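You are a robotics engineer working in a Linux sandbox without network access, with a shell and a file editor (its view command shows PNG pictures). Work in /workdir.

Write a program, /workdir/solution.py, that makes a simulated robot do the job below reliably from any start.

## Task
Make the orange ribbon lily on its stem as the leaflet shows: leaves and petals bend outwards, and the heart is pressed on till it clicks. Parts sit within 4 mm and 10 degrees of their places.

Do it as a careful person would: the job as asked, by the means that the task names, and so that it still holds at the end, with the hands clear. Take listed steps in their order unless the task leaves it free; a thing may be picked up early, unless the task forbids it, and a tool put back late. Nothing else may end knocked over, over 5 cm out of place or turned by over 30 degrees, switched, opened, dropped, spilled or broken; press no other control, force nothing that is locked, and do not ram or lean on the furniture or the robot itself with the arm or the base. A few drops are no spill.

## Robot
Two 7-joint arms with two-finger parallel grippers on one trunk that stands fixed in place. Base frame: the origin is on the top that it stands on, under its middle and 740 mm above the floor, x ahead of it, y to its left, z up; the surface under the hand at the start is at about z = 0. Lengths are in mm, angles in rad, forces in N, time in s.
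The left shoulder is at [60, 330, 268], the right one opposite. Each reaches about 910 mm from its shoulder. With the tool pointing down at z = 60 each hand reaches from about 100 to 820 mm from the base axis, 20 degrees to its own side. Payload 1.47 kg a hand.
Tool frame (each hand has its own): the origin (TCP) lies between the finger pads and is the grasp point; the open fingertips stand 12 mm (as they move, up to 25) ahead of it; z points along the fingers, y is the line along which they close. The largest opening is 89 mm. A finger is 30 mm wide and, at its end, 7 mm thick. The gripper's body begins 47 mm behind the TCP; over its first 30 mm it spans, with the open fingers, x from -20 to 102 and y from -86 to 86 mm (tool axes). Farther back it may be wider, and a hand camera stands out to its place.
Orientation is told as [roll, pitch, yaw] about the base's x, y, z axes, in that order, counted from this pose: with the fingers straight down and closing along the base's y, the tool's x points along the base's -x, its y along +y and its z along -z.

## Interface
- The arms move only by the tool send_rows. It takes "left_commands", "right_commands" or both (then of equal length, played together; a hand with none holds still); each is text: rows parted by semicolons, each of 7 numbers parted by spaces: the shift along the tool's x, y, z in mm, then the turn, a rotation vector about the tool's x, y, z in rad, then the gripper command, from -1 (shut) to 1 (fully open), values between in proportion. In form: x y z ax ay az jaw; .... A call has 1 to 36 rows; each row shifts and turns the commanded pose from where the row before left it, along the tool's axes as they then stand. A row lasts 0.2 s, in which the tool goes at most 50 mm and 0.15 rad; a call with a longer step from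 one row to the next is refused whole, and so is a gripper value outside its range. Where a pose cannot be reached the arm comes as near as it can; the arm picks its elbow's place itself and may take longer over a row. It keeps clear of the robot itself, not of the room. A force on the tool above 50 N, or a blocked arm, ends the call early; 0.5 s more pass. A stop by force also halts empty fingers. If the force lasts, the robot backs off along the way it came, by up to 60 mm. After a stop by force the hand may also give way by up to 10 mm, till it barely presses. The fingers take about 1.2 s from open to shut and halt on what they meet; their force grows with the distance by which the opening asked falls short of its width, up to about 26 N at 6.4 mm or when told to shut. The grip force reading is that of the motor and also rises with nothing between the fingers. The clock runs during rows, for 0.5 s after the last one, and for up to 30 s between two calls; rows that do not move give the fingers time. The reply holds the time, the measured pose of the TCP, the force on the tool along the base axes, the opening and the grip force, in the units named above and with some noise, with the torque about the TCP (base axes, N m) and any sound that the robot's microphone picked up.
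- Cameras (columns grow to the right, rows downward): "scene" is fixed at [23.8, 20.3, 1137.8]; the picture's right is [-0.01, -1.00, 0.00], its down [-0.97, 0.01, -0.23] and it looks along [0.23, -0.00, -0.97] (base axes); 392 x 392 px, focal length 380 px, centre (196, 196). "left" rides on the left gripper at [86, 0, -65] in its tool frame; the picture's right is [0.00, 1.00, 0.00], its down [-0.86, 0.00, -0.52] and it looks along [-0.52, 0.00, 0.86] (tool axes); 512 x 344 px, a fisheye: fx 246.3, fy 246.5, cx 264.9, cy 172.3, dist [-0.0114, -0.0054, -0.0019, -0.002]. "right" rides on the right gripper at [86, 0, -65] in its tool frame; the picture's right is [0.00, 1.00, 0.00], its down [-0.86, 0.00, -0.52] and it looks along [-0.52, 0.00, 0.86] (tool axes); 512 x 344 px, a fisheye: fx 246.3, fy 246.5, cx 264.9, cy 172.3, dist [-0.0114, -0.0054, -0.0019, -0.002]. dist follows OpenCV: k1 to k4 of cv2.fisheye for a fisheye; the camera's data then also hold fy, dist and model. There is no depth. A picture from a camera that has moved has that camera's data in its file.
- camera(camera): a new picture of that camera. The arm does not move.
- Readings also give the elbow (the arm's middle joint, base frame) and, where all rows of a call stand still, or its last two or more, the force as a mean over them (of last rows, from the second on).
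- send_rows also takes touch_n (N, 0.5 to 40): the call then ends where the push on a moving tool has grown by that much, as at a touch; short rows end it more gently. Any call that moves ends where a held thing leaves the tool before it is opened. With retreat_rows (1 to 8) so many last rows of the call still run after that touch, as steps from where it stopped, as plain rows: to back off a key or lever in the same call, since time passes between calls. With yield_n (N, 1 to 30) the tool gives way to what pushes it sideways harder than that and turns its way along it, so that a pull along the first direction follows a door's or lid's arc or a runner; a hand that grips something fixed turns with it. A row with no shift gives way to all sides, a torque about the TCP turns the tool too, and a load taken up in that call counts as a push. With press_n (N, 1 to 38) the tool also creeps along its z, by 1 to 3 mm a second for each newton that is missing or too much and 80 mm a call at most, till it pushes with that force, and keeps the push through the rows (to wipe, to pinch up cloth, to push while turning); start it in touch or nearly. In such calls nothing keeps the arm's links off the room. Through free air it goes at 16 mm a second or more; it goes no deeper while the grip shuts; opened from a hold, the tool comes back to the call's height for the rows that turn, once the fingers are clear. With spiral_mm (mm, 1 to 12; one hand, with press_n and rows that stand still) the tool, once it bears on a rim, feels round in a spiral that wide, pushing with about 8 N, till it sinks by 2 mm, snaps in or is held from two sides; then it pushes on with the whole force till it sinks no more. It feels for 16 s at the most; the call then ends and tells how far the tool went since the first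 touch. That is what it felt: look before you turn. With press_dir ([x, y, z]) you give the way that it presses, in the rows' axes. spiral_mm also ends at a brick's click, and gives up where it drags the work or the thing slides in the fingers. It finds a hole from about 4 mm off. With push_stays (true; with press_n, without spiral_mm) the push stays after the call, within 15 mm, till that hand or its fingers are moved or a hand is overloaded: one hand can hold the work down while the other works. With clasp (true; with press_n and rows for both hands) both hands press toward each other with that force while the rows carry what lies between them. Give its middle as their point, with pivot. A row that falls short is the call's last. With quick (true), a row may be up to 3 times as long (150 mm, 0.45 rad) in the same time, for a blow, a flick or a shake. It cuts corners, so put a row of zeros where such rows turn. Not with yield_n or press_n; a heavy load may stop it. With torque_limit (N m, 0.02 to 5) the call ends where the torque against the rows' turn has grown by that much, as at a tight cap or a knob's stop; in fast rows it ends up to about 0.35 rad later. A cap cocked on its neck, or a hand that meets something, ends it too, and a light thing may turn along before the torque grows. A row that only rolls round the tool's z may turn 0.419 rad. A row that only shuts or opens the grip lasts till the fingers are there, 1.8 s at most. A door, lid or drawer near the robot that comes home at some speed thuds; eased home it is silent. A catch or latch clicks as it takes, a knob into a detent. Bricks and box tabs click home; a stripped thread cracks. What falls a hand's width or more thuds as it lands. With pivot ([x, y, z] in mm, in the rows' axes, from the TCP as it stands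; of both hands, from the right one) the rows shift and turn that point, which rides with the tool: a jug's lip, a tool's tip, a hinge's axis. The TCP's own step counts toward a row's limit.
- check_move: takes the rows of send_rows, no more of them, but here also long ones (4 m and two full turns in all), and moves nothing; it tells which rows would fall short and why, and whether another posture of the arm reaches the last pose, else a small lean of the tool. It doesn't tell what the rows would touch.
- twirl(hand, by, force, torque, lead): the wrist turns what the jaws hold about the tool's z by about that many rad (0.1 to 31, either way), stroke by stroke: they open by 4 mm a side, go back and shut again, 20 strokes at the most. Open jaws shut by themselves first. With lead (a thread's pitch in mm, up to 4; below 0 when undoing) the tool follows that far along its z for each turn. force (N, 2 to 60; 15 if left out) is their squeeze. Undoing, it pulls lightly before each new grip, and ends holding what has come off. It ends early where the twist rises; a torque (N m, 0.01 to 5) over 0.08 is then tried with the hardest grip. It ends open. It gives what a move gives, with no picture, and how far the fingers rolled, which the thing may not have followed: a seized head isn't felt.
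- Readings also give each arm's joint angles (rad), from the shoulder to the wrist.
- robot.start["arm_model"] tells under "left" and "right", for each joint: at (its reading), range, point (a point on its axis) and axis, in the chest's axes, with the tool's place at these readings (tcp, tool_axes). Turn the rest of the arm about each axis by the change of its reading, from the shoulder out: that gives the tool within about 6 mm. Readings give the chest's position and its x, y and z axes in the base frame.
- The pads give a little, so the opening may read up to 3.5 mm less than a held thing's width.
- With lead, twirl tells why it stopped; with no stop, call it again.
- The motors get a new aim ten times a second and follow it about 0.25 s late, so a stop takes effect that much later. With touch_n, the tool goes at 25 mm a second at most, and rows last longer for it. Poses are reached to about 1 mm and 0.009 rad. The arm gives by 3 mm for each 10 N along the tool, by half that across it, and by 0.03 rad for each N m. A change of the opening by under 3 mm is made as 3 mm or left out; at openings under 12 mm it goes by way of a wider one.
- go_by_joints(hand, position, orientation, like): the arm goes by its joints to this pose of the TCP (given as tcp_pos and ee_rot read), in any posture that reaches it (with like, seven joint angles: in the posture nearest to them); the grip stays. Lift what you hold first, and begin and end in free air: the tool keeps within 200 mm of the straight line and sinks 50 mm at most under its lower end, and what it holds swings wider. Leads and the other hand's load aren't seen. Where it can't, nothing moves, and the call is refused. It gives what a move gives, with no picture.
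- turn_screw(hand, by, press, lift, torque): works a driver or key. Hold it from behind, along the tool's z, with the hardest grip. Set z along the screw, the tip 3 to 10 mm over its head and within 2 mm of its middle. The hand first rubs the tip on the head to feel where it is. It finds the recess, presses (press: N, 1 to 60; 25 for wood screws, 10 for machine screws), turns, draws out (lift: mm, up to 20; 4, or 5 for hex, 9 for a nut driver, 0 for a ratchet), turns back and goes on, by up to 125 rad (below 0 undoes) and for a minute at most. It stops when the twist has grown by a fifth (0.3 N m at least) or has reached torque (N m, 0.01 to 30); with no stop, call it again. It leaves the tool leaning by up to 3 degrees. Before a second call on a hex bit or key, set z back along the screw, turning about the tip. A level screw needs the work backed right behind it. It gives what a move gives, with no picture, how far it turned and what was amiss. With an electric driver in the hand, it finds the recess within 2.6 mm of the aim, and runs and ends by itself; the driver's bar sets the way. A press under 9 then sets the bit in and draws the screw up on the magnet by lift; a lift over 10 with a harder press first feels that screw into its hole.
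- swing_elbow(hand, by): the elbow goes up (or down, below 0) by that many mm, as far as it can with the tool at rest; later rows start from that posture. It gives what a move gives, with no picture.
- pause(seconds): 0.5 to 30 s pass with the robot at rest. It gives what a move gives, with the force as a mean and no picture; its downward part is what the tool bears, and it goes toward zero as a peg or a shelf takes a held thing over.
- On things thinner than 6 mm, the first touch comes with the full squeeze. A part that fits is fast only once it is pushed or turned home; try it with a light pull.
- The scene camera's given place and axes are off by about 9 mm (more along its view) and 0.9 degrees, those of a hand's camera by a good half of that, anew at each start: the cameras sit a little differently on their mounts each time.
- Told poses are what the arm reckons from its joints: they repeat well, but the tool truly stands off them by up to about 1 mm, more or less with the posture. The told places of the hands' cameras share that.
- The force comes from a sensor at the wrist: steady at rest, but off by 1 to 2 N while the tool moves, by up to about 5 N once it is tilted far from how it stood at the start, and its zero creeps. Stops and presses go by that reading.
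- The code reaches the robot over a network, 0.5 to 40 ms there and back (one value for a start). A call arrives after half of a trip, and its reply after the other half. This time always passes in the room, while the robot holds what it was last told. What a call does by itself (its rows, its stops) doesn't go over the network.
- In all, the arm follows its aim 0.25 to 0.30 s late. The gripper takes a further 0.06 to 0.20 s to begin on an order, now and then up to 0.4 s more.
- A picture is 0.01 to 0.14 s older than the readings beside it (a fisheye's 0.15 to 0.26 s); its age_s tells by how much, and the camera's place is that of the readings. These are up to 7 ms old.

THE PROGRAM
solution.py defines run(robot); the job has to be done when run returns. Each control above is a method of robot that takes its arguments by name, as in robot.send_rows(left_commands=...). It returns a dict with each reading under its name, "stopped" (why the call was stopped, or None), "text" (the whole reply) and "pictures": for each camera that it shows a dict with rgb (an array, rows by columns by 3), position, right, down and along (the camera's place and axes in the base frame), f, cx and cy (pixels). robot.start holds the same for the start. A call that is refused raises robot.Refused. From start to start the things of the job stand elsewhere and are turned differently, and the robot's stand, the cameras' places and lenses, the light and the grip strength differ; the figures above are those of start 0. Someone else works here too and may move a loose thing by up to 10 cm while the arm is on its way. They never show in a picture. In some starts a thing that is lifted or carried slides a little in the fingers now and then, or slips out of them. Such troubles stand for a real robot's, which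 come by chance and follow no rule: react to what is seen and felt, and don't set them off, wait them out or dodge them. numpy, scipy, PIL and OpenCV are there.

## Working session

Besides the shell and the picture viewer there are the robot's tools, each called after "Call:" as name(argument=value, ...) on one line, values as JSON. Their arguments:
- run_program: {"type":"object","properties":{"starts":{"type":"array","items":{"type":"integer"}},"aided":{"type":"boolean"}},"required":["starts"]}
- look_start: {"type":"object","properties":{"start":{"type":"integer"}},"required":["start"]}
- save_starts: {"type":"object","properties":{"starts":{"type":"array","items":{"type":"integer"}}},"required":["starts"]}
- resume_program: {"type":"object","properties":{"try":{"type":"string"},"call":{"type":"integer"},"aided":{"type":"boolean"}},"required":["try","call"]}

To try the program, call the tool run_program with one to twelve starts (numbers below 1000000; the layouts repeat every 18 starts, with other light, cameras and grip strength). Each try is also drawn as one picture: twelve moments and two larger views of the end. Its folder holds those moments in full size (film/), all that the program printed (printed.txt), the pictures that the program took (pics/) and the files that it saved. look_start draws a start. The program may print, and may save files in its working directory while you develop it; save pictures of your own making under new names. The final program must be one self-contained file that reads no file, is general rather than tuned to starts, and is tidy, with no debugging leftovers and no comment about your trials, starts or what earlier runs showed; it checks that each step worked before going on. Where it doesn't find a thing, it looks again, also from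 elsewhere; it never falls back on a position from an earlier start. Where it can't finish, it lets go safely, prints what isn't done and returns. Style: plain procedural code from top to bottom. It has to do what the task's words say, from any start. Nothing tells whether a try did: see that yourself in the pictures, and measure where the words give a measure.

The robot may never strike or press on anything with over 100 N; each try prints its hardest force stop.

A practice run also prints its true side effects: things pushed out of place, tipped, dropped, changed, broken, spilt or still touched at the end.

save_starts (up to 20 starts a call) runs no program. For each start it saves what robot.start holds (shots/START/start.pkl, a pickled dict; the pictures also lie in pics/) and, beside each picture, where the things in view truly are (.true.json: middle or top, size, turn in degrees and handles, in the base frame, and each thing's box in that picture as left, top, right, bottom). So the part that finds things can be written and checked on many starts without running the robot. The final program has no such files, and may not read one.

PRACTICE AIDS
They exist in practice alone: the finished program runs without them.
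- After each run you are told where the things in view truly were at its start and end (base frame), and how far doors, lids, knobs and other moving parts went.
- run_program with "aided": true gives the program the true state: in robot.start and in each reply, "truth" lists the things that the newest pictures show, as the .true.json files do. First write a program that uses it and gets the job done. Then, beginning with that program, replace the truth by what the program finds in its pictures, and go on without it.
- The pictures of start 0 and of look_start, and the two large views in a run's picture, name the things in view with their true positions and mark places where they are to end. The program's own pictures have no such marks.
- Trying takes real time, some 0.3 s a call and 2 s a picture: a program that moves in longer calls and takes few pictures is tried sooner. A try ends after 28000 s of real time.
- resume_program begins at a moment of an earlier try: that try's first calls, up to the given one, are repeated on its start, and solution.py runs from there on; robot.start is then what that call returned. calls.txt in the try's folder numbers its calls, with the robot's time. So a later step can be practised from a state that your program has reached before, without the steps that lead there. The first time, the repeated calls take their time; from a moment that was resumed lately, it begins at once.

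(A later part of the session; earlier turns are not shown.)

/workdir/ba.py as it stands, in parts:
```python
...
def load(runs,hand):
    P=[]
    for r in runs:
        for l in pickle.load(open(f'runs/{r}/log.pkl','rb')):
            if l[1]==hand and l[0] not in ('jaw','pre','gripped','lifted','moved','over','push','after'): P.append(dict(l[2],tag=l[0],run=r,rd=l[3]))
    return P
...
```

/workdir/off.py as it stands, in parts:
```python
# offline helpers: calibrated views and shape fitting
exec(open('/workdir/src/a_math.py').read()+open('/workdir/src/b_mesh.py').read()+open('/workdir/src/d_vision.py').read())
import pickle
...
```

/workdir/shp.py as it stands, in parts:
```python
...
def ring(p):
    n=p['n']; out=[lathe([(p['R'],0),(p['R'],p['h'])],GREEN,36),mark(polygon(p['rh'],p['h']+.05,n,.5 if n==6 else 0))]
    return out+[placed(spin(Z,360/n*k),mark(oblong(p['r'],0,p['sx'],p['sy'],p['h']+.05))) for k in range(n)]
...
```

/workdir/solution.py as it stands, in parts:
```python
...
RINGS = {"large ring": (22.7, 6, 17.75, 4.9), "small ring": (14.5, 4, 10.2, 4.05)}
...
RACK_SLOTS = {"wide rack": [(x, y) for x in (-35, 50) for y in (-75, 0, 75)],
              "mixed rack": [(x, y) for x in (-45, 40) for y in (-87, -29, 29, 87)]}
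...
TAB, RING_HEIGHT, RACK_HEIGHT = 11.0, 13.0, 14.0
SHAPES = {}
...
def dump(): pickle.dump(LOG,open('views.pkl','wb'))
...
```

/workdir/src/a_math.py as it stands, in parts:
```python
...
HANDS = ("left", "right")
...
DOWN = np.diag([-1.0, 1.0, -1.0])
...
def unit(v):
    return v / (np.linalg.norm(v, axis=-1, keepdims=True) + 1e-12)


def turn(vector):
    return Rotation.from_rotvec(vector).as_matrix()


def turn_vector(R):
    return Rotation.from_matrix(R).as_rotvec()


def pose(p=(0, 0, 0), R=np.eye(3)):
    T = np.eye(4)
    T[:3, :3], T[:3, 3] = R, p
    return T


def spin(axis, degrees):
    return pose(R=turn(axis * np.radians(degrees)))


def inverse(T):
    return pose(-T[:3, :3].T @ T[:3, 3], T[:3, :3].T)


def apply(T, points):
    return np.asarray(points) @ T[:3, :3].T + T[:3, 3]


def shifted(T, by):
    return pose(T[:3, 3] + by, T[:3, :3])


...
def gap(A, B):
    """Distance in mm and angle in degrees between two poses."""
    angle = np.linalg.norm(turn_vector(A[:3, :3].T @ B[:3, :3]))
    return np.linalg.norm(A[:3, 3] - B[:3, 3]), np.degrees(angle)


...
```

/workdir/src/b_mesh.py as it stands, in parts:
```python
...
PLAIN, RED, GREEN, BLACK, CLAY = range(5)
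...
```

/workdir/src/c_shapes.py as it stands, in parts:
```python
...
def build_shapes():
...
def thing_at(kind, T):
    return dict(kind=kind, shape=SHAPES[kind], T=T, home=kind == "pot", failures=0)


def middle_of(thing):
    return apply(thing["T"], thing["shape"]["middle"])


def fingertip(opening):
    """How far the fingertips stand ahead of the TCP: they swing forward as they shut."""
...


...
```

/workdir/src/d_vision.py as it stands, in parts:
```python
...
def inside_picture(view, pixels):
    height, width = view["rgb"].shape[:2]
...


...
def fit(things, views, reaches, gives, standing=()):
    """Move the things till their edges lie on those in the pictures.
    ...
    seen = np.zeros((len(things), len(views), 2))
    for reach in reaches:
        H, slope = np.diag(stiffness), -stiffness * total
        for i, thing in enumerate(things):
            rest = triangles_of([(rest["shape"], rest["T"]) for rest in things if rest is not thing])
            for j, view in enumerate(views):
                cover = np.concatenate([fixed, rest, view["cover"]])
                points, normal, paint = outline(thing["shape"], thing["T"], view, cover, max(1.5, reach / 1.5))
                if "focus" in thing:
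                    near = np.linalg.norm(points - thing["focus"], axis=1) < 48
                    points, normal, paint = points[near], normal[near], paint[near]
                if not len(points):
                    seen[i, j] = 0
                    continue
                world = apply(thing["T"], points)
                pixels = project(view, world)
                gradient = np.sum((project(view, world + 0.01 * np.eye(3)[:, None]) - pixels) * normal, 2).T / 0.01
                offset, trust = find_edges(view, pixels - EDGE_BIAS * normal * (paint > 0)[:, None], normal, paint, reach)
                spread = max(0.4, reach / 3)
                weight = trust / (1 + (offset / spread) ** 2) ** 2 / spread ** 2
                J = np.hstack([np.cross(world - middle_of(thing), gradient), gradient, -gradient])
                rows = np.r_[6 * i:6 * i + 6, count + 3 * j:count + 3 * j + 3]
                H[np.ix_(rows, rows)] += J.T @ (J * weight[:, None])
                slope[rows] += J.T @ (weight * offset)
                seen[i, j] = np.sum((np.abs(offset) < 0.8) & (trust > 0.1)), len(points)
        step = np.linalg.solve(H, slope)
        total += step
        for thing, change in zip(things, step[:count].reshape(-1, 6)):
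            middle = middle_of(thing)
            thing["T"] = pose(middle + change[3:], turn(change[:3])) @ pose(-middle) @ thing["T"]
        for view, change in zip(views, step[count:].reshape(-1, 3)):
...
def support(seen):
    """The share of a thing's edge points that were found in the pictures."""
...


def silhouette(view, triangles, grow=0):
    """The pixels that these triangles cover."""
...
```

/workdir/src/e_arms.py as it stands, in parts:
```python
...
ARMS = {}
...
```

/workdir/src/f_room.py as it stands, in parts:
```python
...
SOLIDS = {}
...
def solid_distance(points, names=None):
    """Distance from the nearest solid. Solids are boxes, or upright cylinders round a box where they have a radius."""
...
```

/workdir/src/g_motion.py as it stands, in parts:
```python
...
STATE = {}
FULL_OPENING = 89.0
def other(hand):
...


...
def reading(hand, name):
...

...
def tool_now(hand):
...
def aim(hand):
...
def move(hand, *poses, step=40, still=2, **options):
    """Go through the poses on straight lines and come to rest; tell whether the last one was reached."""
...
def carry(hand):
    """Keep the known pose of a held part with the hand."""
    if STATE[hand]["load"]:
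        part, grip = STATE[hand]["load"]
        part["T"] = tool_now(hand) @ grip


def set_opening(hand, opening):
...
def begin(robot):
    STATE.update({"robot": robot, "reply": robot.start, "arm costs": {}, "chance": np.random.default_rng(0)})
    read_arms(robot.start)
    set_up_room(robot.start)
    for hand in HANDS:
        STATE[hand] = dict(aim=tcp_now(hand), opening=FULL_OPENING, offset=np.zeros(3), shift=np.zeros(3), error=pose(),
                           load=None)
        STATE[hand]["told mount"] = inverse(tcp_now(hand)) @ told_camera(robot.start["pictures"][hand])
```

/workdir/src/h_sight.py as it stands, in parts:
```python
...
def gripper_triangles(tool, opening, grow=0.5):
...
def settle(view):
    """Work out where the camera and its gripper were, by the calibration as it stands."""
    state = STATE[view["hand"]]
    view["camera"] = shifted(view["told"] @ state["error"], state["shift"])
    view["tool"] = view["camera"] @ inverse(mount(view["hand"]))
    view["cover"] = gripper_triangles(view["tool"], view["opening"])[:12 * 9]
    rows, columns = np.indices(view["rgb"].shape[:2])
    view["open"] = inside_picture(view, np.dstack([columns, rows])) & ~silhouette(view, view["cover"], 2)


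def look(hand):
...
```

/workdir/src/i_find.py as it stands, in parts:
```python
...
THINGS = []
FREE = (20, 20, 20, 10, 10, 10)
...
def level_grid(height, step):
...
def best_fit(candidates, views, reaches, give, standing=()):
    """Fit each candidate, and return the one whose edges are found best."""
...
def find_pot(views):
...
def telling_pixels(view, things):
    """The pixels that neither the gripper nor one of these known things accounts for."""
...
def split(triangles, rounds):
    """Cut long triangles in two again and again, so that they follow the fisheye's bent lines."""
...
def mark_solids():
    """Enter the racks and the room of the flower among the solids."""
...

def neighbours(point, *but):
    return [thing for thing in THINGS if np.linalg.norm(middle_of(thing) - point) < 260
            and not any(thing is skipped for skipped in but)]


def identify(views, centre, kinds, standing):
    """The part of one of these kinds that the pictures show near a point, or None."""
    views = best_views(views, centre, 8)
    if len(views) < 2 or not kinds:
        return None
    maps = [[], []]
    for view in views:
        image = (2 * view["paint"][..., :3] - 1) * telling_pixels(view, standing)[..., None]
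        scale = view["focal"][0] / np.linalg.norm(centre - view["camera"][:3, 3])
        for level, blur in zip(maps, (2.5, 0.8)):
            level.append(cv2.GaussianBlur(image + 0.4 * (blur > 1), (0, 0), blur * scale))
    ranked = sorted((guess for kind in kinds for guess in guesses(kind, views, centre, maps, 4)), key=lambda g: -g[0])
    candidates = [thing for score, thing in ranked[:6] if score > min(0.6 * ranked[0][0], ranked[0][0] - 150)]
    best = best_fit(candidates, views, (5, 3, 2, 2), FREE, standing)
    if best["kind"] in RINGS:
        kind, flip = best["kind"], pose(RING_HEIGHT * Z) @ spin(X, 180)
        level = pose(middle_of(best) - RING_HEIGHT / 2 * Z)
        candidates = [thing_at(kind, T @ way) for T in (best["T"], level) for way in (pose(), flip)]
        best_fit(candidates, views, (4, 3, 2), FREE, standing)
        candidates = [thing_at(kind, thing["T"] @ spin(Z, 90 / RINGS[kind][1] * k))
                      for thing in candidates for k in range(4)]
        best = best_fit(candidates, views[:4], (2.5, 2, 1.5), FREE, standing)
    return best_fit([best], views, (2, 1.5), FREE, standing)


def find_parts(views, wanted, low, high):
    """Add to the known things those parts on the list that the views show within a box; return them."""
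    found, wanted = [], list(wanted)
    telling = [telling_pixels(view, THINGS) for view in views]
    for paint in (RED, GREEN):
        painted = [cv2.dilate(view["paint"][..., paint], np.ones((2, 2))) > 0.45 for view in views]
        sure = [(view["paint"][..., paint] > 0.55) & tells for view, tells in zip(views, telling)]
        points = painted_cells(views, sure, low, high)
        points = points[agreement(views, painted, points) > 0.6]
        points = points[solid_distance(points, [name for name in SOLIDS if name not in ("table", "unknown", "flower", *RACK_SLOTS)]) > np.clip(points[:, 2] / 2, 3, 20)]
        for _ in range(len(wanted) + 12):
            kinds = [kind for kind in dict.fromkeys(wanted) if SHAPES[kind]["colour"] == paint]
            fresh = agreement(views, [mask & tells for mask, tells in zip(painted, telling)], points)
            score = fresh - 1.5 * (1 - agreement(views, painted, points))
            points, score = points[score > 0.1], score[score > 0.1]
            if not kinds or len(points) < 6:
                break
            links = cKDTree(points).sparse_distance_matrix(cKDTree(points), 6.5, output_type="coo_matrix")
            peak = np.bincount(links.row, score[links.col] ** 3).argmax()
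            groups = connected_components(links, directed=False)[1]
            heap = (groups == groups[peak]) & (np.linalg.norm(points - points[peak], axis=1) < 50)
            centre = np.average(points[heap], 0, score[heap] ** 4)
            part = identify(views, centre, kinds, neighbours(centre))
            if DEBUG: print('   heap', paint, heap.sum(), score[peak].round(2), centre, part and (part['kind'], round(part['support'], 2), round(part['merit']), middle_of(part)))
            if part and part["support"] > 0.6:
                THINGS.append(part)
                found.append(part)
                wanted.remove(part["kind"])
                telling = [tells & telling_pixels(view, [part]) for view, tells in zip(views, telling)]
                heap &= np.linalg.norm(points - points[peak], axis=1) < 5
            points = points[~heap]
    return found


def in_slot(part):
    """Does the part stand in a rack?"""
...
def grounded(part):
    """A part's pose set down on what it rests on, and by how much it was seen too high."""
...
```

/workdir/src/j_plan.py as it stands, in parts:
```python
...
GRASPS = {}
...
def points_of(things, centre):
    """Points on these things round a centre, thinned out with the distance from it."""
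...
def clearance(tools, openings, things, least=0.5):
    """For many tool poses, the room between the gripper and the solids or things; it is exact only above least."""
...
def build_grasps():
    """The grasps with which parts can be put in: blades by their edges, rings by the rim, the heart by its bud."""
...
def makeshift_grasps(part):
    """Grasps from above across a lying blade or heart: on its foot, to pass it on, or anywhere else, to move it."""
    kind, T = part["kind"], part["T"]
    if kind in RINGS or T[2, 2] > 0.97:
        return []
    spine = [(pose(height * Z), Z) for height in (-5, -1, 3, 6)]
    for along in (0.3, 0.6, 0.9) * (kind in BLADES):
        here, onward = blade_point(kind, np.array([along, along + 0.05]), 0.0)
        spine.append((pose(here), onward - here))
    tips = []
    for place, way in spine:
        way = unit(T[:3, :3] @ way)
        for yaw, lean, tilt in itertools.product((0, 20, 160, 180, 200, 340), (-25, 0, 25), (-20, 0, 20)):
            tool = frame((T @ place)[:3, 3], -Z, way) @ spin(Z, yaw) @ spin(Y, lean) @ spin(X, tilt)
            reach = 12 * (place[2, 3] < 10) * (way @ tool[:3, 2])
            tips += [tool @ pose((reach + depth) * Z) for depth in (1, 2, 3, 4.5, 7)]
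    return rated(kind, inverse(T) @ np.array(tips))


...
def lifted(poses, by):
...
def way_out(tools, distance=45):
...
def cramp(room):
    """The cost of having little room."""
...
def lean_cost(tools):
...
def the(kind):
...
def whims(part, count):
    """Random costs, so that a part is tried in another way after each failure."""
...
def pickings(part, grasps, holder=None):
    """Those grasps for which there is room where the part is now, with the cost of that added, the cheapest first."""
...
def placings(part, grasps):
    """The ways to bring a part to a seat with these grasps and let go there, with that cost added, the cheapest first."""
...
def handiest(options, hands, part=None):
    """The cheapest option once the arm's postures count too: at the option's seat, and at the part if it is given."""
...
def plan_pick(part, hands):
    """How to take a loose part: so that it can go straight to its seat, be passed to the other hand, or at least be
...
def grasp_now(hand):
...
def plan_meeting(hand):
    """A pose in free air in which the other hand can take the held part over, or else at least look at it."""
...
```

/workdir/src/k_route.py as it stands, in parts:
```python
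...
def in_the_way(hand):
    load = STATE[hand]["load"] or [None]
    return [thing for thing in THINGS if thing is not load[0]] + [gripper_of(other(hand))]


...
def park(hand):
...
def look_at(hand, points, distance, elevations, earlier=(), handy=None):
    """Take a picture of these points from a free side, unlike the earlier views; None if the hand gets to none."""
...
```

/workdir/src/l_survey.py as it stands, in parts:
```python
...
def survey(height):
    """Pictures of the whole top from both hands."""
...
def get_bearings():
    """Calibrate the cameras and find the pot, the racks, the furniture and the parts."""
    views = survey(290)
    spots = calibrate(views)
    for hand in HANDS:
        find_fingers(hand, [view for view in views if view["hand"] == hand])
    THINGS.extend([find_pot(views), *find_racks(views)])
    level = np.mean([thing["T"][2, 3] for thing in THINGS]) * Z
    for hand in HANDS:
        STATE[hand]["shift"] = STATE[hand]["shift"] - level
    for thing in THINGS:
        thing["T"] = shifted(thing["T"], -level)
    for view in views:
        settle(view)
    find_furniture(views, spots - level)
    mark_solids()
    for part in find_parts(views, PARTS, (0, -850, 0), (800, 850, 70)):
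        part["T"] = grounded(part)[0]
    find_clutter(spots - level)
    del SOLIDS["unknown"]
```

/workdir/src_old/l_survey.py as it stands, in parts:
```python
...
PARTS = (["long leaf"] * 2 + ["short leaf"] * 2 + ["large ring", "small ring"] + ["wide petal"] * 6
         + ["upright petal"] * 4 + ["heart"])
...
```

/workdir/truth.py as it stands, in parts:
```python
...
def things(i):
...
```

View /workdir/v/a.png

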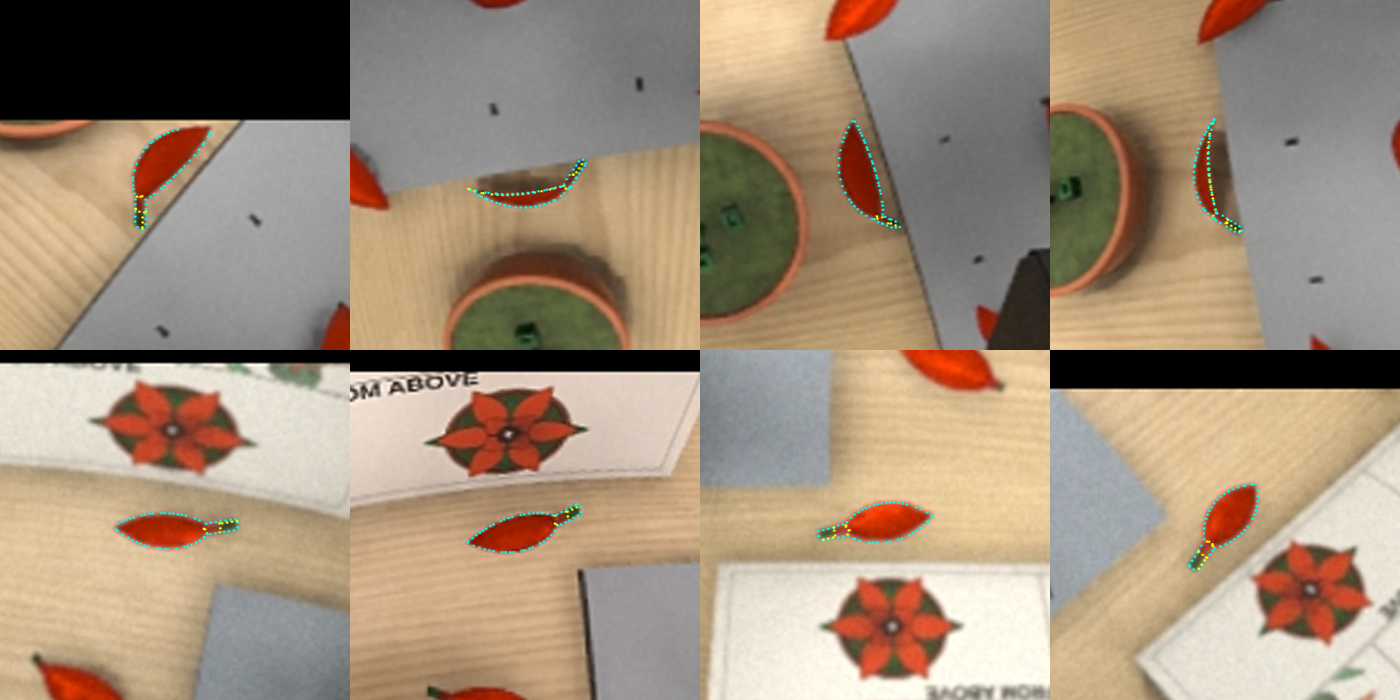

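```bash
cd /workdir && python - <<'E'
def sub(f,*pairs):
    s=open('src/'+f).read()
    for a,b in zip(pairs[::2],pairs[1::2]):
        assert s.count(a)==1,(f,a,s.count(a))
        s=s.replace(a,b)
    open('src/'+f,'w').write(s)
open('ed.py','w').write('''def sub(f,*pairs):
    s=open('/workdir/src/'+f).read()
    for a,b in zip(pairs[::2],pairs[1::2]):
        assert s.count(a)==1,(f,a,s.count(a))
        s=s.replace(a,b)
    open('/workdir/src/'+f,'w').write(s)
def between(f,a,b,new):
    s=open('/workdir/src/'+f).read(); i=s.index(a); j=s.index(b,i) if b else len(s)
    open('/workdir/src/'+f,'w').write(s[:i]+new+s[j:])
''')
from ed import between
sub('j_plan.py','(-25, 0, 25), (-20, 0, 20))','(-25, 0, 25), (-20, -10, 0, 10, 20))')
sub('d_vision.py','''                if "focus" in thing:
                    near = np.linalg.norm(points - thing["focus"], axis=1) < 48
                    points, normal, paint = points[near], normal[near], paint[near]
''','','''/ spread ** 2
''','''/ spread ** 2
                if "focus" in thing:
                    weight /= 1 + (np.linalg.norm(points - thing["focus"], axis=1) / 30) ** 4
''')
sub('h_sight.py','''    view["cover"] = gripper_triangles(view["tool"], view["opening"])[:12 * 9]
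    rows, columns = np.indices(view["rgb"].shape[:2])
    view["open"] = inside_picture(view, np.dstack([columns, rows])) & ~silhouette(view, view["cover"], 2)
''','''    view["cover"] = np.concatenate([gripper_triangles(view["tool"], view["opening"])[:12 * 9], view["other gripper"]])
    rows, columns = np.indices(view["rgb"].shape[:2])
    coloured = (view["paint"][..., RED] > 0.5) | (view["paint"][..., GREEN] > 0.9)
    view["open"] = inside_picture(view, np.dstack([columns, rows])) & (coloured | ~silhouette(view, view["cover"], 2))
''','''    settle(view)
    return view
''','''    view["other gripper"] = gripper_triangles(tool_now(other(hand)), reading(other(hand), "opening"), 1.0)
    settle(view)
    return view
''')
sub('g_motion.py','''    """Keep the known pose of a held part with the hand."""
    if STATE[hand]["load"]:
        part, grip = STATE[hand]["load"]
        part["T"] = tool_now(hand) @ grip
''','''    """Keep the known pose of a held part with the hand; one that has slipped out is somewhere underneath."""
    if STATE[hand]["load"]:
        part, grip = STATE[hand]["load"]
        part["T"] = tool_now(hand) @ grip
        if reading(hand, "opening") < 0.5:
            if DEBUG: note('   SLIPPED OUT', part['kind'], middle_of(part))
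            STATE[hand]["load"] = None
            part["T"] = shifted(part["T"], (15 - middle_of(part)[2]) * Z)
''')
between('i_find.py','def neighbours','def identify','''def neighbours(point, *but, things=THINGS):
    return [thing for thing in things if np.linalg.norm(middle_of(thing) - point) < 260
            and not any(thing is skipped for skipped in but)]


def best_ring(ring, views, standing):
    """A ring looks much the same both ways up and at any turn, so try them all."""
    kind, flip = ring["kind"], pose(RING_HEIGHT * Z) @ spin(X, 180)
    level = pose(middle_of(ring) - RING_HEIGHT / 2 * Z)
    rings = [thing_at(kind, T @ way) for T in (ring["T"], level) for way in (pose(), flip)]
    best_fit(rings, views, (4, 3, 2), FREE, standing)
    rings = [thing_at(kind, ring["T"] @ spin(Z, 90 / RINGS[kind][1] * k)) for ring in rings for k in range(4)]
    return best_fit(rings, views[:4], (2.5, 2, 1.5), FREE, standing)


''')
between('i_find.py','''        kind, flip = best["kind"]''','''    return best_fit([best], views, (2, 1.5)''','''        best = best_ring(best, views, standing)
''')
sub('i_find.py','''def find_parts(views, wanted, low, high):
    """Add to the known things those parts on the list that the views show within a box; return them."""''','''def find_parts(views, wanted, known, low, high):
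    """Those parts on the list that the views show within a box, besides the known things."""''',
'telling_pixels(view, THINGS)','telling_pixels(view, known)','neighbours(centre))','neighbours(centre, things=known + found))','''                THINGS.append(part)
''','',"if DEBUG: print('   heap'","if DEBUG: note('   heap'",
'''        painted = [cv2''','''        if not any(SHAPES[kind]["colour"] == paint for kind in wanted):
            continue
        painted = [cv2''')
between('l_survey.py','''    for part in find_parts''','''    find_clutter''','''    for part in find_parts(views, PARTS, THINGS, (0, -850, 0), (800, 850, 70)):
        THINGS.append(dict(part, T=grounded(part)[0]))
''')
E
cat > src/m_hands.py <<'E'


# ---------------------------------------------------------------- taking parts

def force(hand):
    return reading(hand, "mean force")


def sample_points(part):
    return apply(part["T"], part["shape"]["patches"]["points"][::4])


def refit(part, views, reach):
    """Measure a part anew, or find it within reach of where it was; tell whether the pictures show it."""
    centre = sample_points(part).mean(0)
    standing = neighbours(centre, part)
    best = best_fit([thing_at(part["kind"], part["T"])], views, (8, 5, 3, 2, 1.5), FREE, standing)
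    if part["kind"] in RINGS:
        best = best_fit([best_ring(best, views, standing)], views, (2, 1.5), FREE, standing)
    if best["support"] < 0.75:
        known = [thing for thing in THINGS if thing is not part]
        rivals = find_parts(views, [part["kind"]], known, np.maximum(centre - reach, (-50, -900, 0)), centre + reach)
        best = max([best, *rivals], key=lambda thing: thing["merit"])
    if DEBUG: note('   refit', part['kind'], round(best['support'], 2), np.array(gap(best['T'], part['T'])), middle_of(best)); shot('refit', views, [best], standing)
    if best["support"] > 0.6:
        part["T"] = best["T"]
    return best["support"] > 0.6


def look_round(hand, points, distance, elevations, count, handy=None):
    """Pictures of these points from several sides."""
    views = []
    set_opening(hand, FULL_OPENING)
    for _ in range(count):
        view = look_at(hand, points, distance, elevations, views, handy)
        views += [view] if view else []
    return views


def examine(hand, part, handy):
    """Look at a loose part closely, and level the hand's frame on what the part rests on."""
    views = look_round(hand, sample_points(part), 175, (45, 60, 75), 3, handy)
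    if len(views) < 2 or not refit(part, views, 130):
        return False
    part["T"], above = grounded(part)
    STATE[hand]["shift"] = STATE[hand]["shift"] - above * Z
    if DEBUG: note('   above', round(above, 2))
    return True


def still_there(hand, thing, limit):
    """Check with one more picture that a thing is within a limit of where it was."""
    check, view = dict(thing), look(hand)
    seen = fit([check], [view], (4, 3, 2), [(1, 1, 1, 2, 2, 1)], neighbours(middle_of(thing), thing))
    if DEBUG: note('   still there', thing['kind'], round(support(seen), 2), seen.sum((0, 1)), (check['T'] - thing['T'])[:3, 3])
    return seen[..., 1].sum() < 25 or support(seen) > 0.45 and gap(check["T"], thing["T"])[0] < limit


def grip(plan, part):
    """Shut the fingers on a part as planned; tell whether they hold something."""
    hand, tool = plan["hand"], part["T"] @ plan["tool"]
    if not go(hand, way_out(tool), (tool,)):
        return False
    set_opening(hand, plan["opening"])
    rest = force(hand)
    if not still_there(hand, part, 3) or not move(hand, way_out(tool, 4), step=10, touch_n=5):
        move(hand, way_out(tool))
        return False
    for back in (2.5, 1.5, 0.5, 0):
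        step = np.round((way_out(tool, back) - tool_now(hand))[:3, 3])
        move(hand, shifted(aim(hand), step))
        if np.linalg.norm(force(hand) - rest) > 1.5:
            if DEBUG: note('   touched', back, force(hand) - rest)
            move(hand, shifted(aim(hand), -np.round(aim(hand)[:3, 2])))
            break
    if DEBUG: note('   at grasp', (tool_now(hand) - tool)[:3, 3], force(hand) - rest, reading(hand, 'opening'), plan['opening'])
    STATE[hand]["opening"] = 0.0
    move(hand, still=7)
    if DEBUG: note('   gripped', force(hand) - rest, reading(hand, 'opening'), round(plan['width'], 1), reading(hand, 'gripper_force'))
    if reading(hand, "opening") < 0.5:
        set_opening(hand, plan["opening"])
        move(hand, way_out(tool))
        return False
    STATE[hand]["load"] = part, inverse(plan["tool"])
    return True


def let_go(hand):
    """Open the fingers a little and draw them back."""
    STATE[hand]["load"] = None
    set_opening(hand, max(reading(hand, "opening") + 4.5, 12.5))
    move(hand, way_out(aim(hand), 12), way_out(aim(hand)), step=12)


def pick_up(part):
    """Look at a loose part and lift it; return the plan that was followed, or None."""
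    plan = plan_pick(part, HANDS)
    hand = plan["hand"] if plan else HANDS[int(middle_of(part)[1] < 0)]
    park(other(hand))
    if not examine(hand, part, part["T"] @ plan["tool"] if plan else None):
        part["lost"] = True
        return None
    plan = plan_pick(part, [hand])
    if DEBUG: note('   plan', plan and (plan['hand'], 'seat' in plan, round(plan['cost'], 1), round(plan['width'], 1), (part['T'] @ plan['tool'])[:3, 2]))
    if not plan:
        slide_clear(hand, part)
        return None
    way_up = part["T"][:3, 2] if in_slot(part) else Z
    if not grip(plan, part):
        return None
    move(hand, shifted(aim(hand), 35 * way_up), step=10)
    return plan if STATE[hand]["load"] else None


def slide_clear(hand, part):
    """Slide a part that is too hemmed in for the fingers into the open, under the shut fingertips."""
    points, others = apply(part["T"], part["shape"]["points"]), neighbours(middle_of(part), part)
    centre = sample_points(part).mean(0)
    near = points[np.linalg.norm((points - centre)[:, :2], axis=1) < 9 + RINGS.get(part["kind"], [0])[0] / 2]
    ways = np.array([apply(spin(Z, angle), X) for angle in range(0, 360, 15)])
    shifts = ways[:, None] * np.array([4, 10, 20, 40])[:, None]
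    moved = points[::4] + shifts[:, :, None]
    obstacles = cKDTree(np.vstack([points_of(others, centre), [(0, 0, -1000)]]))
    room = np.minimum(obstacles.query(moved)[0], solid_distance(moved, set(SOLIDS) - {"table", "flower"})).min(2)
    top = np.r_[centre[:2], near[:, 2].max()]
    tools = np.array([pose(top, turn(Z * yaw) @ turn(Y * lean) @ turn(X * tilt) @ DOWN) @ pose(-fingertip(0) * Z)
                      for yaw in np.radians(range(0, 360, 30)) for lean in (-0.3, 0, 0.3) for tilt in (-0.3, 0, 0.3)])
    for way in ways[np.argsort(-np.minimum(room, 40).sum(1))[:5]]:
        cost = lean_cost(tools) * 8 + whims(part, len(tools))
        for shift in (-6 * Z, 20 * way - 6 * Z, 40 * way - 6 * Z, 40 * Z):
            cost += cramp(clearance(lifted(tools, shift), 0, others))
        options = [dict(tool=tools[k], cost=cost[k]) for k in np.argsort(cost) if cost[k] < np.inf]
        plan = handiest(options, [hand], dict(T=pose()))
        if plan and go(hand, shifted(plan["tool"], 40 * Z), (plan["tool"],)):
            set_opening(hand, 0)
            move(hand, shifted(plan["tool"], 2 * Z), step=15)
            down = (-Z @ plan["tool"][:3, :3]).tolist()
            move(hand, still=4, press_n=3, press_dir=down)
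            if DEBUG: note('   sliding', way, tool_now(hand)[:3, 3] - plan['tool'][:3, 3], force(hand))
            move(hand, shifted(tool_now(hand), 40 * way), step=4, press_n=3, press_dir=down)
            move(hand, shifted(tool_now(hand), 40 * Z), step=15)
            part["T"] = shifted(part["T"], 40 * way)
            return


def lay_down(hand):
    """Put the held part down on a free spot of the top."""
    part, grip = STATE[hand]["load"]
    spots = level_grid(0, 20).reshape(-1, 3)
    spots = spots[np.linalg.norm(spots - ARMS[hand]["point"][1] * (1, 1, 0) - 300 * X, axis=1) < 380]
    room = np.minimum(solid_distance(spots + Z, set(SOLIDS) - {"table"}),
                      cKDTree([middle_of(thing) for thing in THINGS if thing is not part]).query(spots)[0] - 35)
    options = []
    for k in np.argsort(np.linalg.norm(spots - (300, 0, 0), axis=1) / 20 - np.minimum(room, 90))[:40:4]:
        for yaw in range(0, 360, 45):
            tool = spin(Z, yaw) @ pose(R=DOWN)
            points = apply(tool @ grip, part["shape"]["points"])
            height = max(2 - points[:, 2].min(), fingertip(9) + 2)
            options.append(dict(tool=shifted(tool, spots[k] - points.mean(0) * (1, 1, 0) + height * Z), cost=k * 0))
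    for _ in range(4):
        plan = handiest(options, [hand], dict(T=pose()))
        options = [option for option in options if plan and option["tool"] is not plan["tool"]]
        if plan and go(hand, shifted(plan["tool"], 40 * Z), (plan["tool"],)):
            move(hand, plan["tool"], step=10, touch_n=4)
            break
    if DEBUG: note('   laid down', middle_of(part))
    STATE[hand]["load"] = None
    set_opening(hand, max(reading(hand, "opening") + 12, 25))
    move(hand, way_out(aim(hand), 60), step=15)


def hand_over(hand):
    """Let the other hand look at the held part and take it so that it can be put in; tell whether it did."""
    part, taker = STATE[hand]["load"][0], other(hand)
    if not any(go(hand, T) for T in plan_meeting(hand)[:3]) or not STATE[hand]["load"]:
        return False
    views = look_round(taker, sample_points(part), 175, (0, 20, 40, 60), 3)
    if len(views) < 2 or not refit(part, views, 70):
        return False
    STATE[hand]["load"] = part, inverse(tool_now(hand)) @ part["T"]
    plan = handiest(placings(part, pickings(part, GRASPS[part["kind"]], hand)), [taker], part)
    if DEBUG: note('   take over', reading(hand, 'opening'), plan and (round(plan['cost'], 1), round(plan['width'], 1), (part['T'] @ plan['tool'])[:3, 2]))
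    if not plan or not grip(plan, part):
        return False
    let_go(hand)
    return True


# ---------------------------------------------------------------- putting parts in

# Where to feel for a hole, one after the other: x and y in mm, and the turn in degrees.
FEELS = ((0, 0, 0), (0.7, 0, 0), (-0.7, 0, 0), (0, 0.7, 0), (0, -0.7, 0),
         (0.8, 0.8, 2), (-0.8, -0.8, 2), (0.8, -0.8, -2), (-0.8, 0.8, -2))


def move_flower(change):
    for thing in THINGS:
        if thing["home"]:
            thing["T"] = change @ thing["T"]
    mark_solids()


def measure(part, seat, views, reaches, give):
    """Measure a part and its seat in the same pictures; tell for each whether they show it."""
    base = seat["base"]
    found = [dict(part), dict(base, focus=seat["local"][:3, 3] + seat["depth"] * Z)]
    standing = neighbours(seat["T"][:3, 3], part, base)
    seen = fit(found, views, reaches, [give, (0.2, 0.2, 1, 2, 2, 2) if base["kind"] == "pot" else (1, 1, 2, 2, 2, 2)], standing)
    shown = support(seen[0]) > 0.6, support(seen[1]) > 0.45
    if DEBUG: note('   measure', round(support(seen[0]), 2), round(support(seen[1]), 2), seen[..., 1].ravel(), 'part', (found[0]['T'] - part['T'])[:3, 3], round(gap(found[0]['T'], part['T'])[1], 1), 'seat', (found[1]['T'] @ seat['local'] - seat['T'])[:3, 3], round(gap(found[1]['T'], base['T'])[1], 1)); shot('measure', views, found, standing, part['T'][:3, 3])
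    if shown[1]:
        change = found[1]["T"] @ inverse(base["T"])
        move_flower(change if base["kind"] == "pot" else pose((found[1]["T"] - base["T"])[:3, 3]))
        base["T"] = found[1]["T"]
        seat["T"] = base["T"] @ seat["local"]
    if all(shown):
        part["T"] = found[0]["T"]
    return shown


def watch(hand, seat):
    """Let both cameras measure how the held part stands to its seat; tell whether that worked."""
    part = STATE[hand]["load"][0]
    points = np.array([part["T"][:3, 3], apply(part["T"], 12 * Z), seat["T"][:3, 3] + seat["depth"] * Z])
    views = [dict(view, slack=1.0) for view in look_round(other(hand), points, 200, (20, 35, 50, 65), 2)] + [look(hand)]
    shown = measure(part, seat, views, (10, 7, 5, 3, 2, 1.5, 1.5), (15, 15, 15, 5, 5, 5))
    if shown[1] and not shown[0] and refit(part, views, 70):
        shown = measure(part, seat, views, (3, 2, 1.5), (15, 15, 15, 5, 5, 5))
    STATE[hand]["load"] = part, inverse(tool_now(hand)) @ part["T"]
    return all(shown) and len(views) > 2


def trim(hand, point, goal, upright):
    """Bring a point of the tool frame right over a goal. The arm steps by whole millimetres, so tilts do the rest."""
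    tilts = np.radians(list(itertools.product((0, -0.5, 0.5), repeat=3)))
    for _ in range(6):
        tool = tool_now(hand)
        error = goal - apply(tool, point)
        if np.linalg.norm(error[:2]) < 0.22:
            break
        rest = error - np.cross(tilts, tool[:3, :3] @ point)
        steps = np.round(rest)
        askew = np.degrees(np.linalg.norm(tilts + turn_vector(tool[:3, :3] @ upright.T), axis=1))
        k = np.argmin(np.linalg.norm((rest - steps)[:, :2], axis=1) + 0.04 * askew ** 2 + 0.02 * np.count_nonzero(tilts, 1))
        move(hand, pose(aim(hand)[:3, 3] + steps[k] * (1, 1, 0), turn(tilts[k]) @ aim(hand)[:3, :3]))


def insert(hand, seat):
    """Lower the held part into its seat by feel; tell whether it went all the way."""
    part, grip = STATE[hand]["load"]
    move(hand, shifted(seat["T"] @ inverse(grip), (seat["depth"] + 3) * Z), step=10)
    rest = force(hand)
    for x, y, yaw in FEELS:
        goal = seat["T"] @ pose((x, y, (part["T"] - seat["T"])[2, 3])) @ spin(Z, yaw)
        if yaw:
            move(hand, goal @ inverse(grip))
        trim(hand, grip[:3, 3], goal[:3, 3], (goal @ inverse(grip))[:3, :3])
        if DEBUG: trace = []
        for _ in range(60):
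            height, push = (part["T"] - seat["T"])[2, 3], force(hand) - rest
            if DEBUG: trace.append(np.r_[apply(inverse(seat['T']), part['T'][:3, 3]), push @ seat['T'][:3, :3]])
            if push[2] > 2.5 or height < -3 or not STATE[hand]["load"]:
                break
            aside = np.linalg.norm(push[:2]) > 1.5
            move(hand, shifted(aim(hand), np.round(unit(push * (1, 1, 0))) if aside else -Z))
        if DEBUG: note('   feel', x, y, yaw, len(trace), '|'.join(' '.join(f'{v:.1f}' for v in t) for k, t in enumerate(trace) if k == 0 or np.abs(t[3:]).max() > 0.7 or k == len(trace) - 1))
        if height < 2.2 or not STATE[hand]["load"]:
            break
        move(hand, shifted(aim(hand), 2 * Z))
    return height < 2.2 and bool(STATE[hand]["load"])


def sits(part, seat, hand):
    """Check with both cameras that a part that has been let go sits in its seat."""
    views = [dict(look(which), slack=1.0) for which in (other(hand), hand)]
    for attempt in range(2):
        part["T"] = seat["T"].copy()
        shown = measure(part, seat, views, (6, 4, 3, 2, 1.5), (4, 4, 4, 1, 1, 2))
        distance, angle = gap(part["T"], seat["T"])
        if DEBUG: note('   sits', shown, apply(inverse(seat['T']), part['T'][:3, 3]), np.degrees(turn_vector(seat['T'][:3, :3].T @ part['T'][:3, :3])))
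        if all(shown) and distance < 2.5 and angle < 9:
            return True
        if not attempt:
            park(hand)
            views = look_round(other(hand), sample_points(part), 200, (20, 35, 50, 65), 3)
    return False


def put_in(hand, seat):
    """Carry the held part over its seat, put it in and let go; tell whether it came to letting go."""
    part = STATE[hand]["load"][0]
    tool = seat["T"] @ inverse(STATE[hand]["load"][1])
    hover = shifted(tool, seat["hover"])
    if not go(hand, shifted(hover, 60 * Z), (hover, tool)) or not STATE[hand]["load"]:
        return False
    if not still_there(hand, the("pot"), 5):
        STATE["stale"] = True
        return False
    seated = move(hand, hover, step=20, touch_n=5) and STATE[hand]["load"] and watch(hand, seat)
    if seated and gap(seat["T"] @ inverse(STATE[hand]["load"][1]), tool) > (0, 0):
        seated = any(gap(option["seat"]["T"], seat["T"])[1] < 1 for option in placings(part, [grasp_now(hand)]))
        if DEBUG and not seated: note('   no room with this grip')
    if not (seated and insert(hand, seat)):
        move(hand, shifted(aim(hand), max(0, hover[2, 3] - aim(hand)[2, 3]) * Z), step=10)
        return False
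    let_go(hand)
    if part["kind"] == "heart":
        press_home(hand, part, seat)
    part["home"] = sits(part, seat, hand)
    return True


def press_home(hand, part, seat):
    """Press the heart on with the shut fingertips till it clicks."""
    seat["local"] = seat["local"] @ pose(-5.2 * Z)
    seat["T"] = seat["base"]["T"] @ seat["local"]
    tools = np.array([pose(apply(seat["T"], (40 + fingertip(0)) * Z)) @ spin(Z, yaw) @ pose(R=DOWN) for yaw in range(0, 360, 15)])
    cost = cramp(clearance(tools, 0, neighbours(seat["T"][:3, 3], part)))
    plan = handiest([dict(tool=tools[k], cost=cost[k]) for k in np.argsort(cost)], [hand], dict(T=pose()))
    if not plan or not go(hand, shifted(plan["tool"], 45 * Z), (plan["tool"],)):
        return
    set_opening(hand, 0)
    move(hand, shifted(plan["tool"], 12 * Z), step=10)
    rest = force(hand)
    for _ in range(30):
        move(hand, shifted(aim(hand), -Z))
        if DEBUG: note('   press', (tool_now(hand) - plan['tool'])[:3, 3], force(hand) - rest, [l for l in STATE['reply']['text'].split('\n') if 'ound' in l or 'lick' in l])
        if (force(hand) - rest)[2] > 35:
            break
    move(hand, shifted(plan["tool"], 45 * Z), step=10)


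def install(part):
    """One attempt to get a part from where it is into a seat."""
    plan = pick_up(part)
    if not plan:
        return
    hand, ready = plan["hand"], "seat" in plan
    for _ in range(5):
        if not STATE[hand]["load"] or STATE["stale"]:
            break
        placing = handiest(placings(part, [grasp_now(hand)]), [hand]) if ready else None
        if DEBUG: note('   holding', hand, reading(hand, 'opening'), placing and round(placing['cost'], 1))
        if placing:
            park(other(hand))
            if put_in(hand, placing["seat"]):
                return
            part["failures"] += 1
        elif hand_over(hand):
            hand, ready = other(hand), True
        else:
            part["failures"] += 1
    if STATE[hand]["load"]:
        park(other(hand))
        lay_down(hand)


# ---------------------------------------------------------------- the job

def missing(things):
    kinds = list(PARTS)
    for thing in things:
        if thing["kind"] in kinds:
            kinds.remove(thing["kind"])
    return kinds


def take_stock():
    """Look the whole top over again, and find the loose parts anew."""
    for hand in HANDS:
        set_opening(hand, FULL_OPENING)
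    views = survey(310)
    pot = find_pot(views)
    if pot:
        change = min((pot["T"] @ spin(Z, angle) @ inverse(the("pot")["T"]) for angle in (0, 180)), key=lambda T: gap(T, pose())[1])
        move_flower(change)
    THINGS[:] = [thing for thing in THINGS if thing["home"] or thing["kind"] in RACK_SLOTS]
    for part in find_parts(views, missing(THINGS), THINGS, (0, -850, 0), (800, 850, 230)):
        THINGS.append(dict(part, T=grounded(part)[0]))
    STATE["stale"] = False


def run(robot):
    begin(robot)
    build_shapes()
    build_grasps()
    get_bearings()
    work()


def work():
    for _ in range(45):
        to_do = missing([thing for thing in THINGS if thing["home"]])
        if not to_do:
            break
        loose = [thing for thing in THINGS if thing["kind"] == to_do[0] and not thing["home"]]
        if DEBUG: progress(to_do)
        if not loose or STATE["stale"] or any(thing.get("lost") for thing in THINGS):
            take_stock()
            continue
        part = min(loose, key=lambda thing: thing["failures"] + 0.5 * in_slot(thing))
        if DEBUG: note('PART', part['kind'], middle_of(part), 'slot' if in_slot(part) else '', part['failures'])
        install(part)
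        part["failures"] += 1
    for hand in HANDS:
        park(hand)
E
python - <<'E'
from ed import *
sub('g_motion.py','"chance": np.random.default_rng(0)})','"chance": np.random.default_rng(0), "stale": False})')
sub('k_route.py','''    load = STATE[hand]["load"] or [None]
''','''    load = STATE[hand]["load"] or [None]
''')
E
cat > xdev.py <<'E'


# dev overlay
import pickle,sys,time,os,traceback
DEBUG=True
np.set_printoptions(precision=2,suppress=True,linewidth=250)
T0=time.time(); LIMIT={'fail':6,'time':4000}; COUNT={'rounds':0,'done':0}
class Enough(Exception): pass
def note(*a):
    with open('log.txt','a') as f: print(f"{STATE['robot'].n:5d} {time.time()-T0:5.0f}",*a,file=f)
class Counted:
    def __init__(s,r): s.r=r; s.n=0; s.start=r.start; s.Refused=r.Refused
    def __getattr__(s,k):
        f=getattr(s.r,k)
        def g(**a):
            s.n+=1
            try: out=f(**a)
            except s.Refused as e: note('   REFUSED',k,str(e)[:120]); raise
            if out.get('stopped'): note('   STOPPED',k,out['stopped'][:140])
            snd=[l for l in out.get('text','').split('\n') if 'sound' in l.lower() or 'heard' in l.lower()]
            if snd: note('   SOUND',snd)
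            return out
        return g
def slim(v): return {k:(x.astype(np.uint8) if k=='rgb' else x) for k,x in v.items() if k not in('paint','open')}
def bare(ts): return [{k:x for k,x in t.items() if k!='shape'} for t in ts]
def shot(name,views,things,standing,centre=None):
    os.makedirs('shots',exist_ok=True)
    pickle.dump(([slim(v) for v in views],bare(things),bare(standing),centre),open(f"shots/{STATE['robot'].n:05d}_{name}.pkl",'wb'))
def checkpoint(name):
    os.makedirs('cp',exist_ok=True)
    open(f'cp/{name}.pkl','wb').write(pickle.dumps(({k:v for k,v in STATE.items() if k not in('robot','reply','arm costs')},{k:v for k,v in STATE['reply'].items() if k!='pictures'},bare(THINGS),SOLIDS,ARMS,STATE['robot'].n)))
def restore(robot,path):
    st,reply,th,so,ar,n=pickle.load(open(path,'rb')); build_shapes(); build_grasps()
    STATE.update(st); STATE.update({'robot':robot,'reply':reply,'arm costs':{}}); robot.n=n; THINGS[:]=[dict(t,shape=SHAPES[t['kind']]) for t in th]; SOLIDS.update(so); ARMS.update(ar)
def progress(to_do):
    checkpoint(f"{STATE['robot'].n:05d}"); COUNT.setdefault('first',len(to_do)); COUNT['done']=17-len(to_do)
    if COUNT['rounds']-(COUNT['first']-len(to_do))>=LIMIT['fail'] or time.time()-T0>LIMIT['time'] or 17-len(to_do)>=LIMIT.get('parts',99): raise Enough()
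    COUNT['rounds']+=1
_go=go
def go(hand,T,onward=()):
    ok=_go(hand,T,onward)
    if not ok: note('   no way',hand,sys._getframe(1).f_code.co_name,T[:3,3],T[:3,2])
    return ok
_run=run
def guarded(f,*a):
    try: f(*a)
    except Enough: print('enough')
    except Exception: note(traceback.format_exc()); print(traceback.format_exc()[-300:])
    print('home',sum(t['home'] for t in THINGS)-1,'rounds',COUNT['rounds'],'calls',STATE['robot'].n,'real',round(time.time()-T0))
def run(robot): guarded(_run,Counted(robot))
E
cat > x8.py <<'E'
LIMIT.update(fail=3,parts=6)
E
sh mk.sh x8.py; python -c "import solution"; python t.py 3 2>&1 | tail -3
```

```text
3 85 lon:Hr7/10/w5/m[200,-60,150]/3 lon^:r5/26/24 sho:Hr9/20/w8/m[200,-60,150]/3 sho^:r5/4/0 lar:l3/8/24 sma^:r4/4/0 wid:r3/8/36 wid:l3/2/36 wid:l3/8/36 wid:Hl11/0/w28/m[200,-60,150]/3 wid:l5/3/36 wid^:l3/39/36 upr:Hl7/25/w6/m[200,-60,150]/2 upr:Hr7/0/w7/m[200,-60,150]/2 upr^:l5/20/24 upr^:l5/20/24 hea:Hl11/0/w10/m[200,-60,150]/6
```

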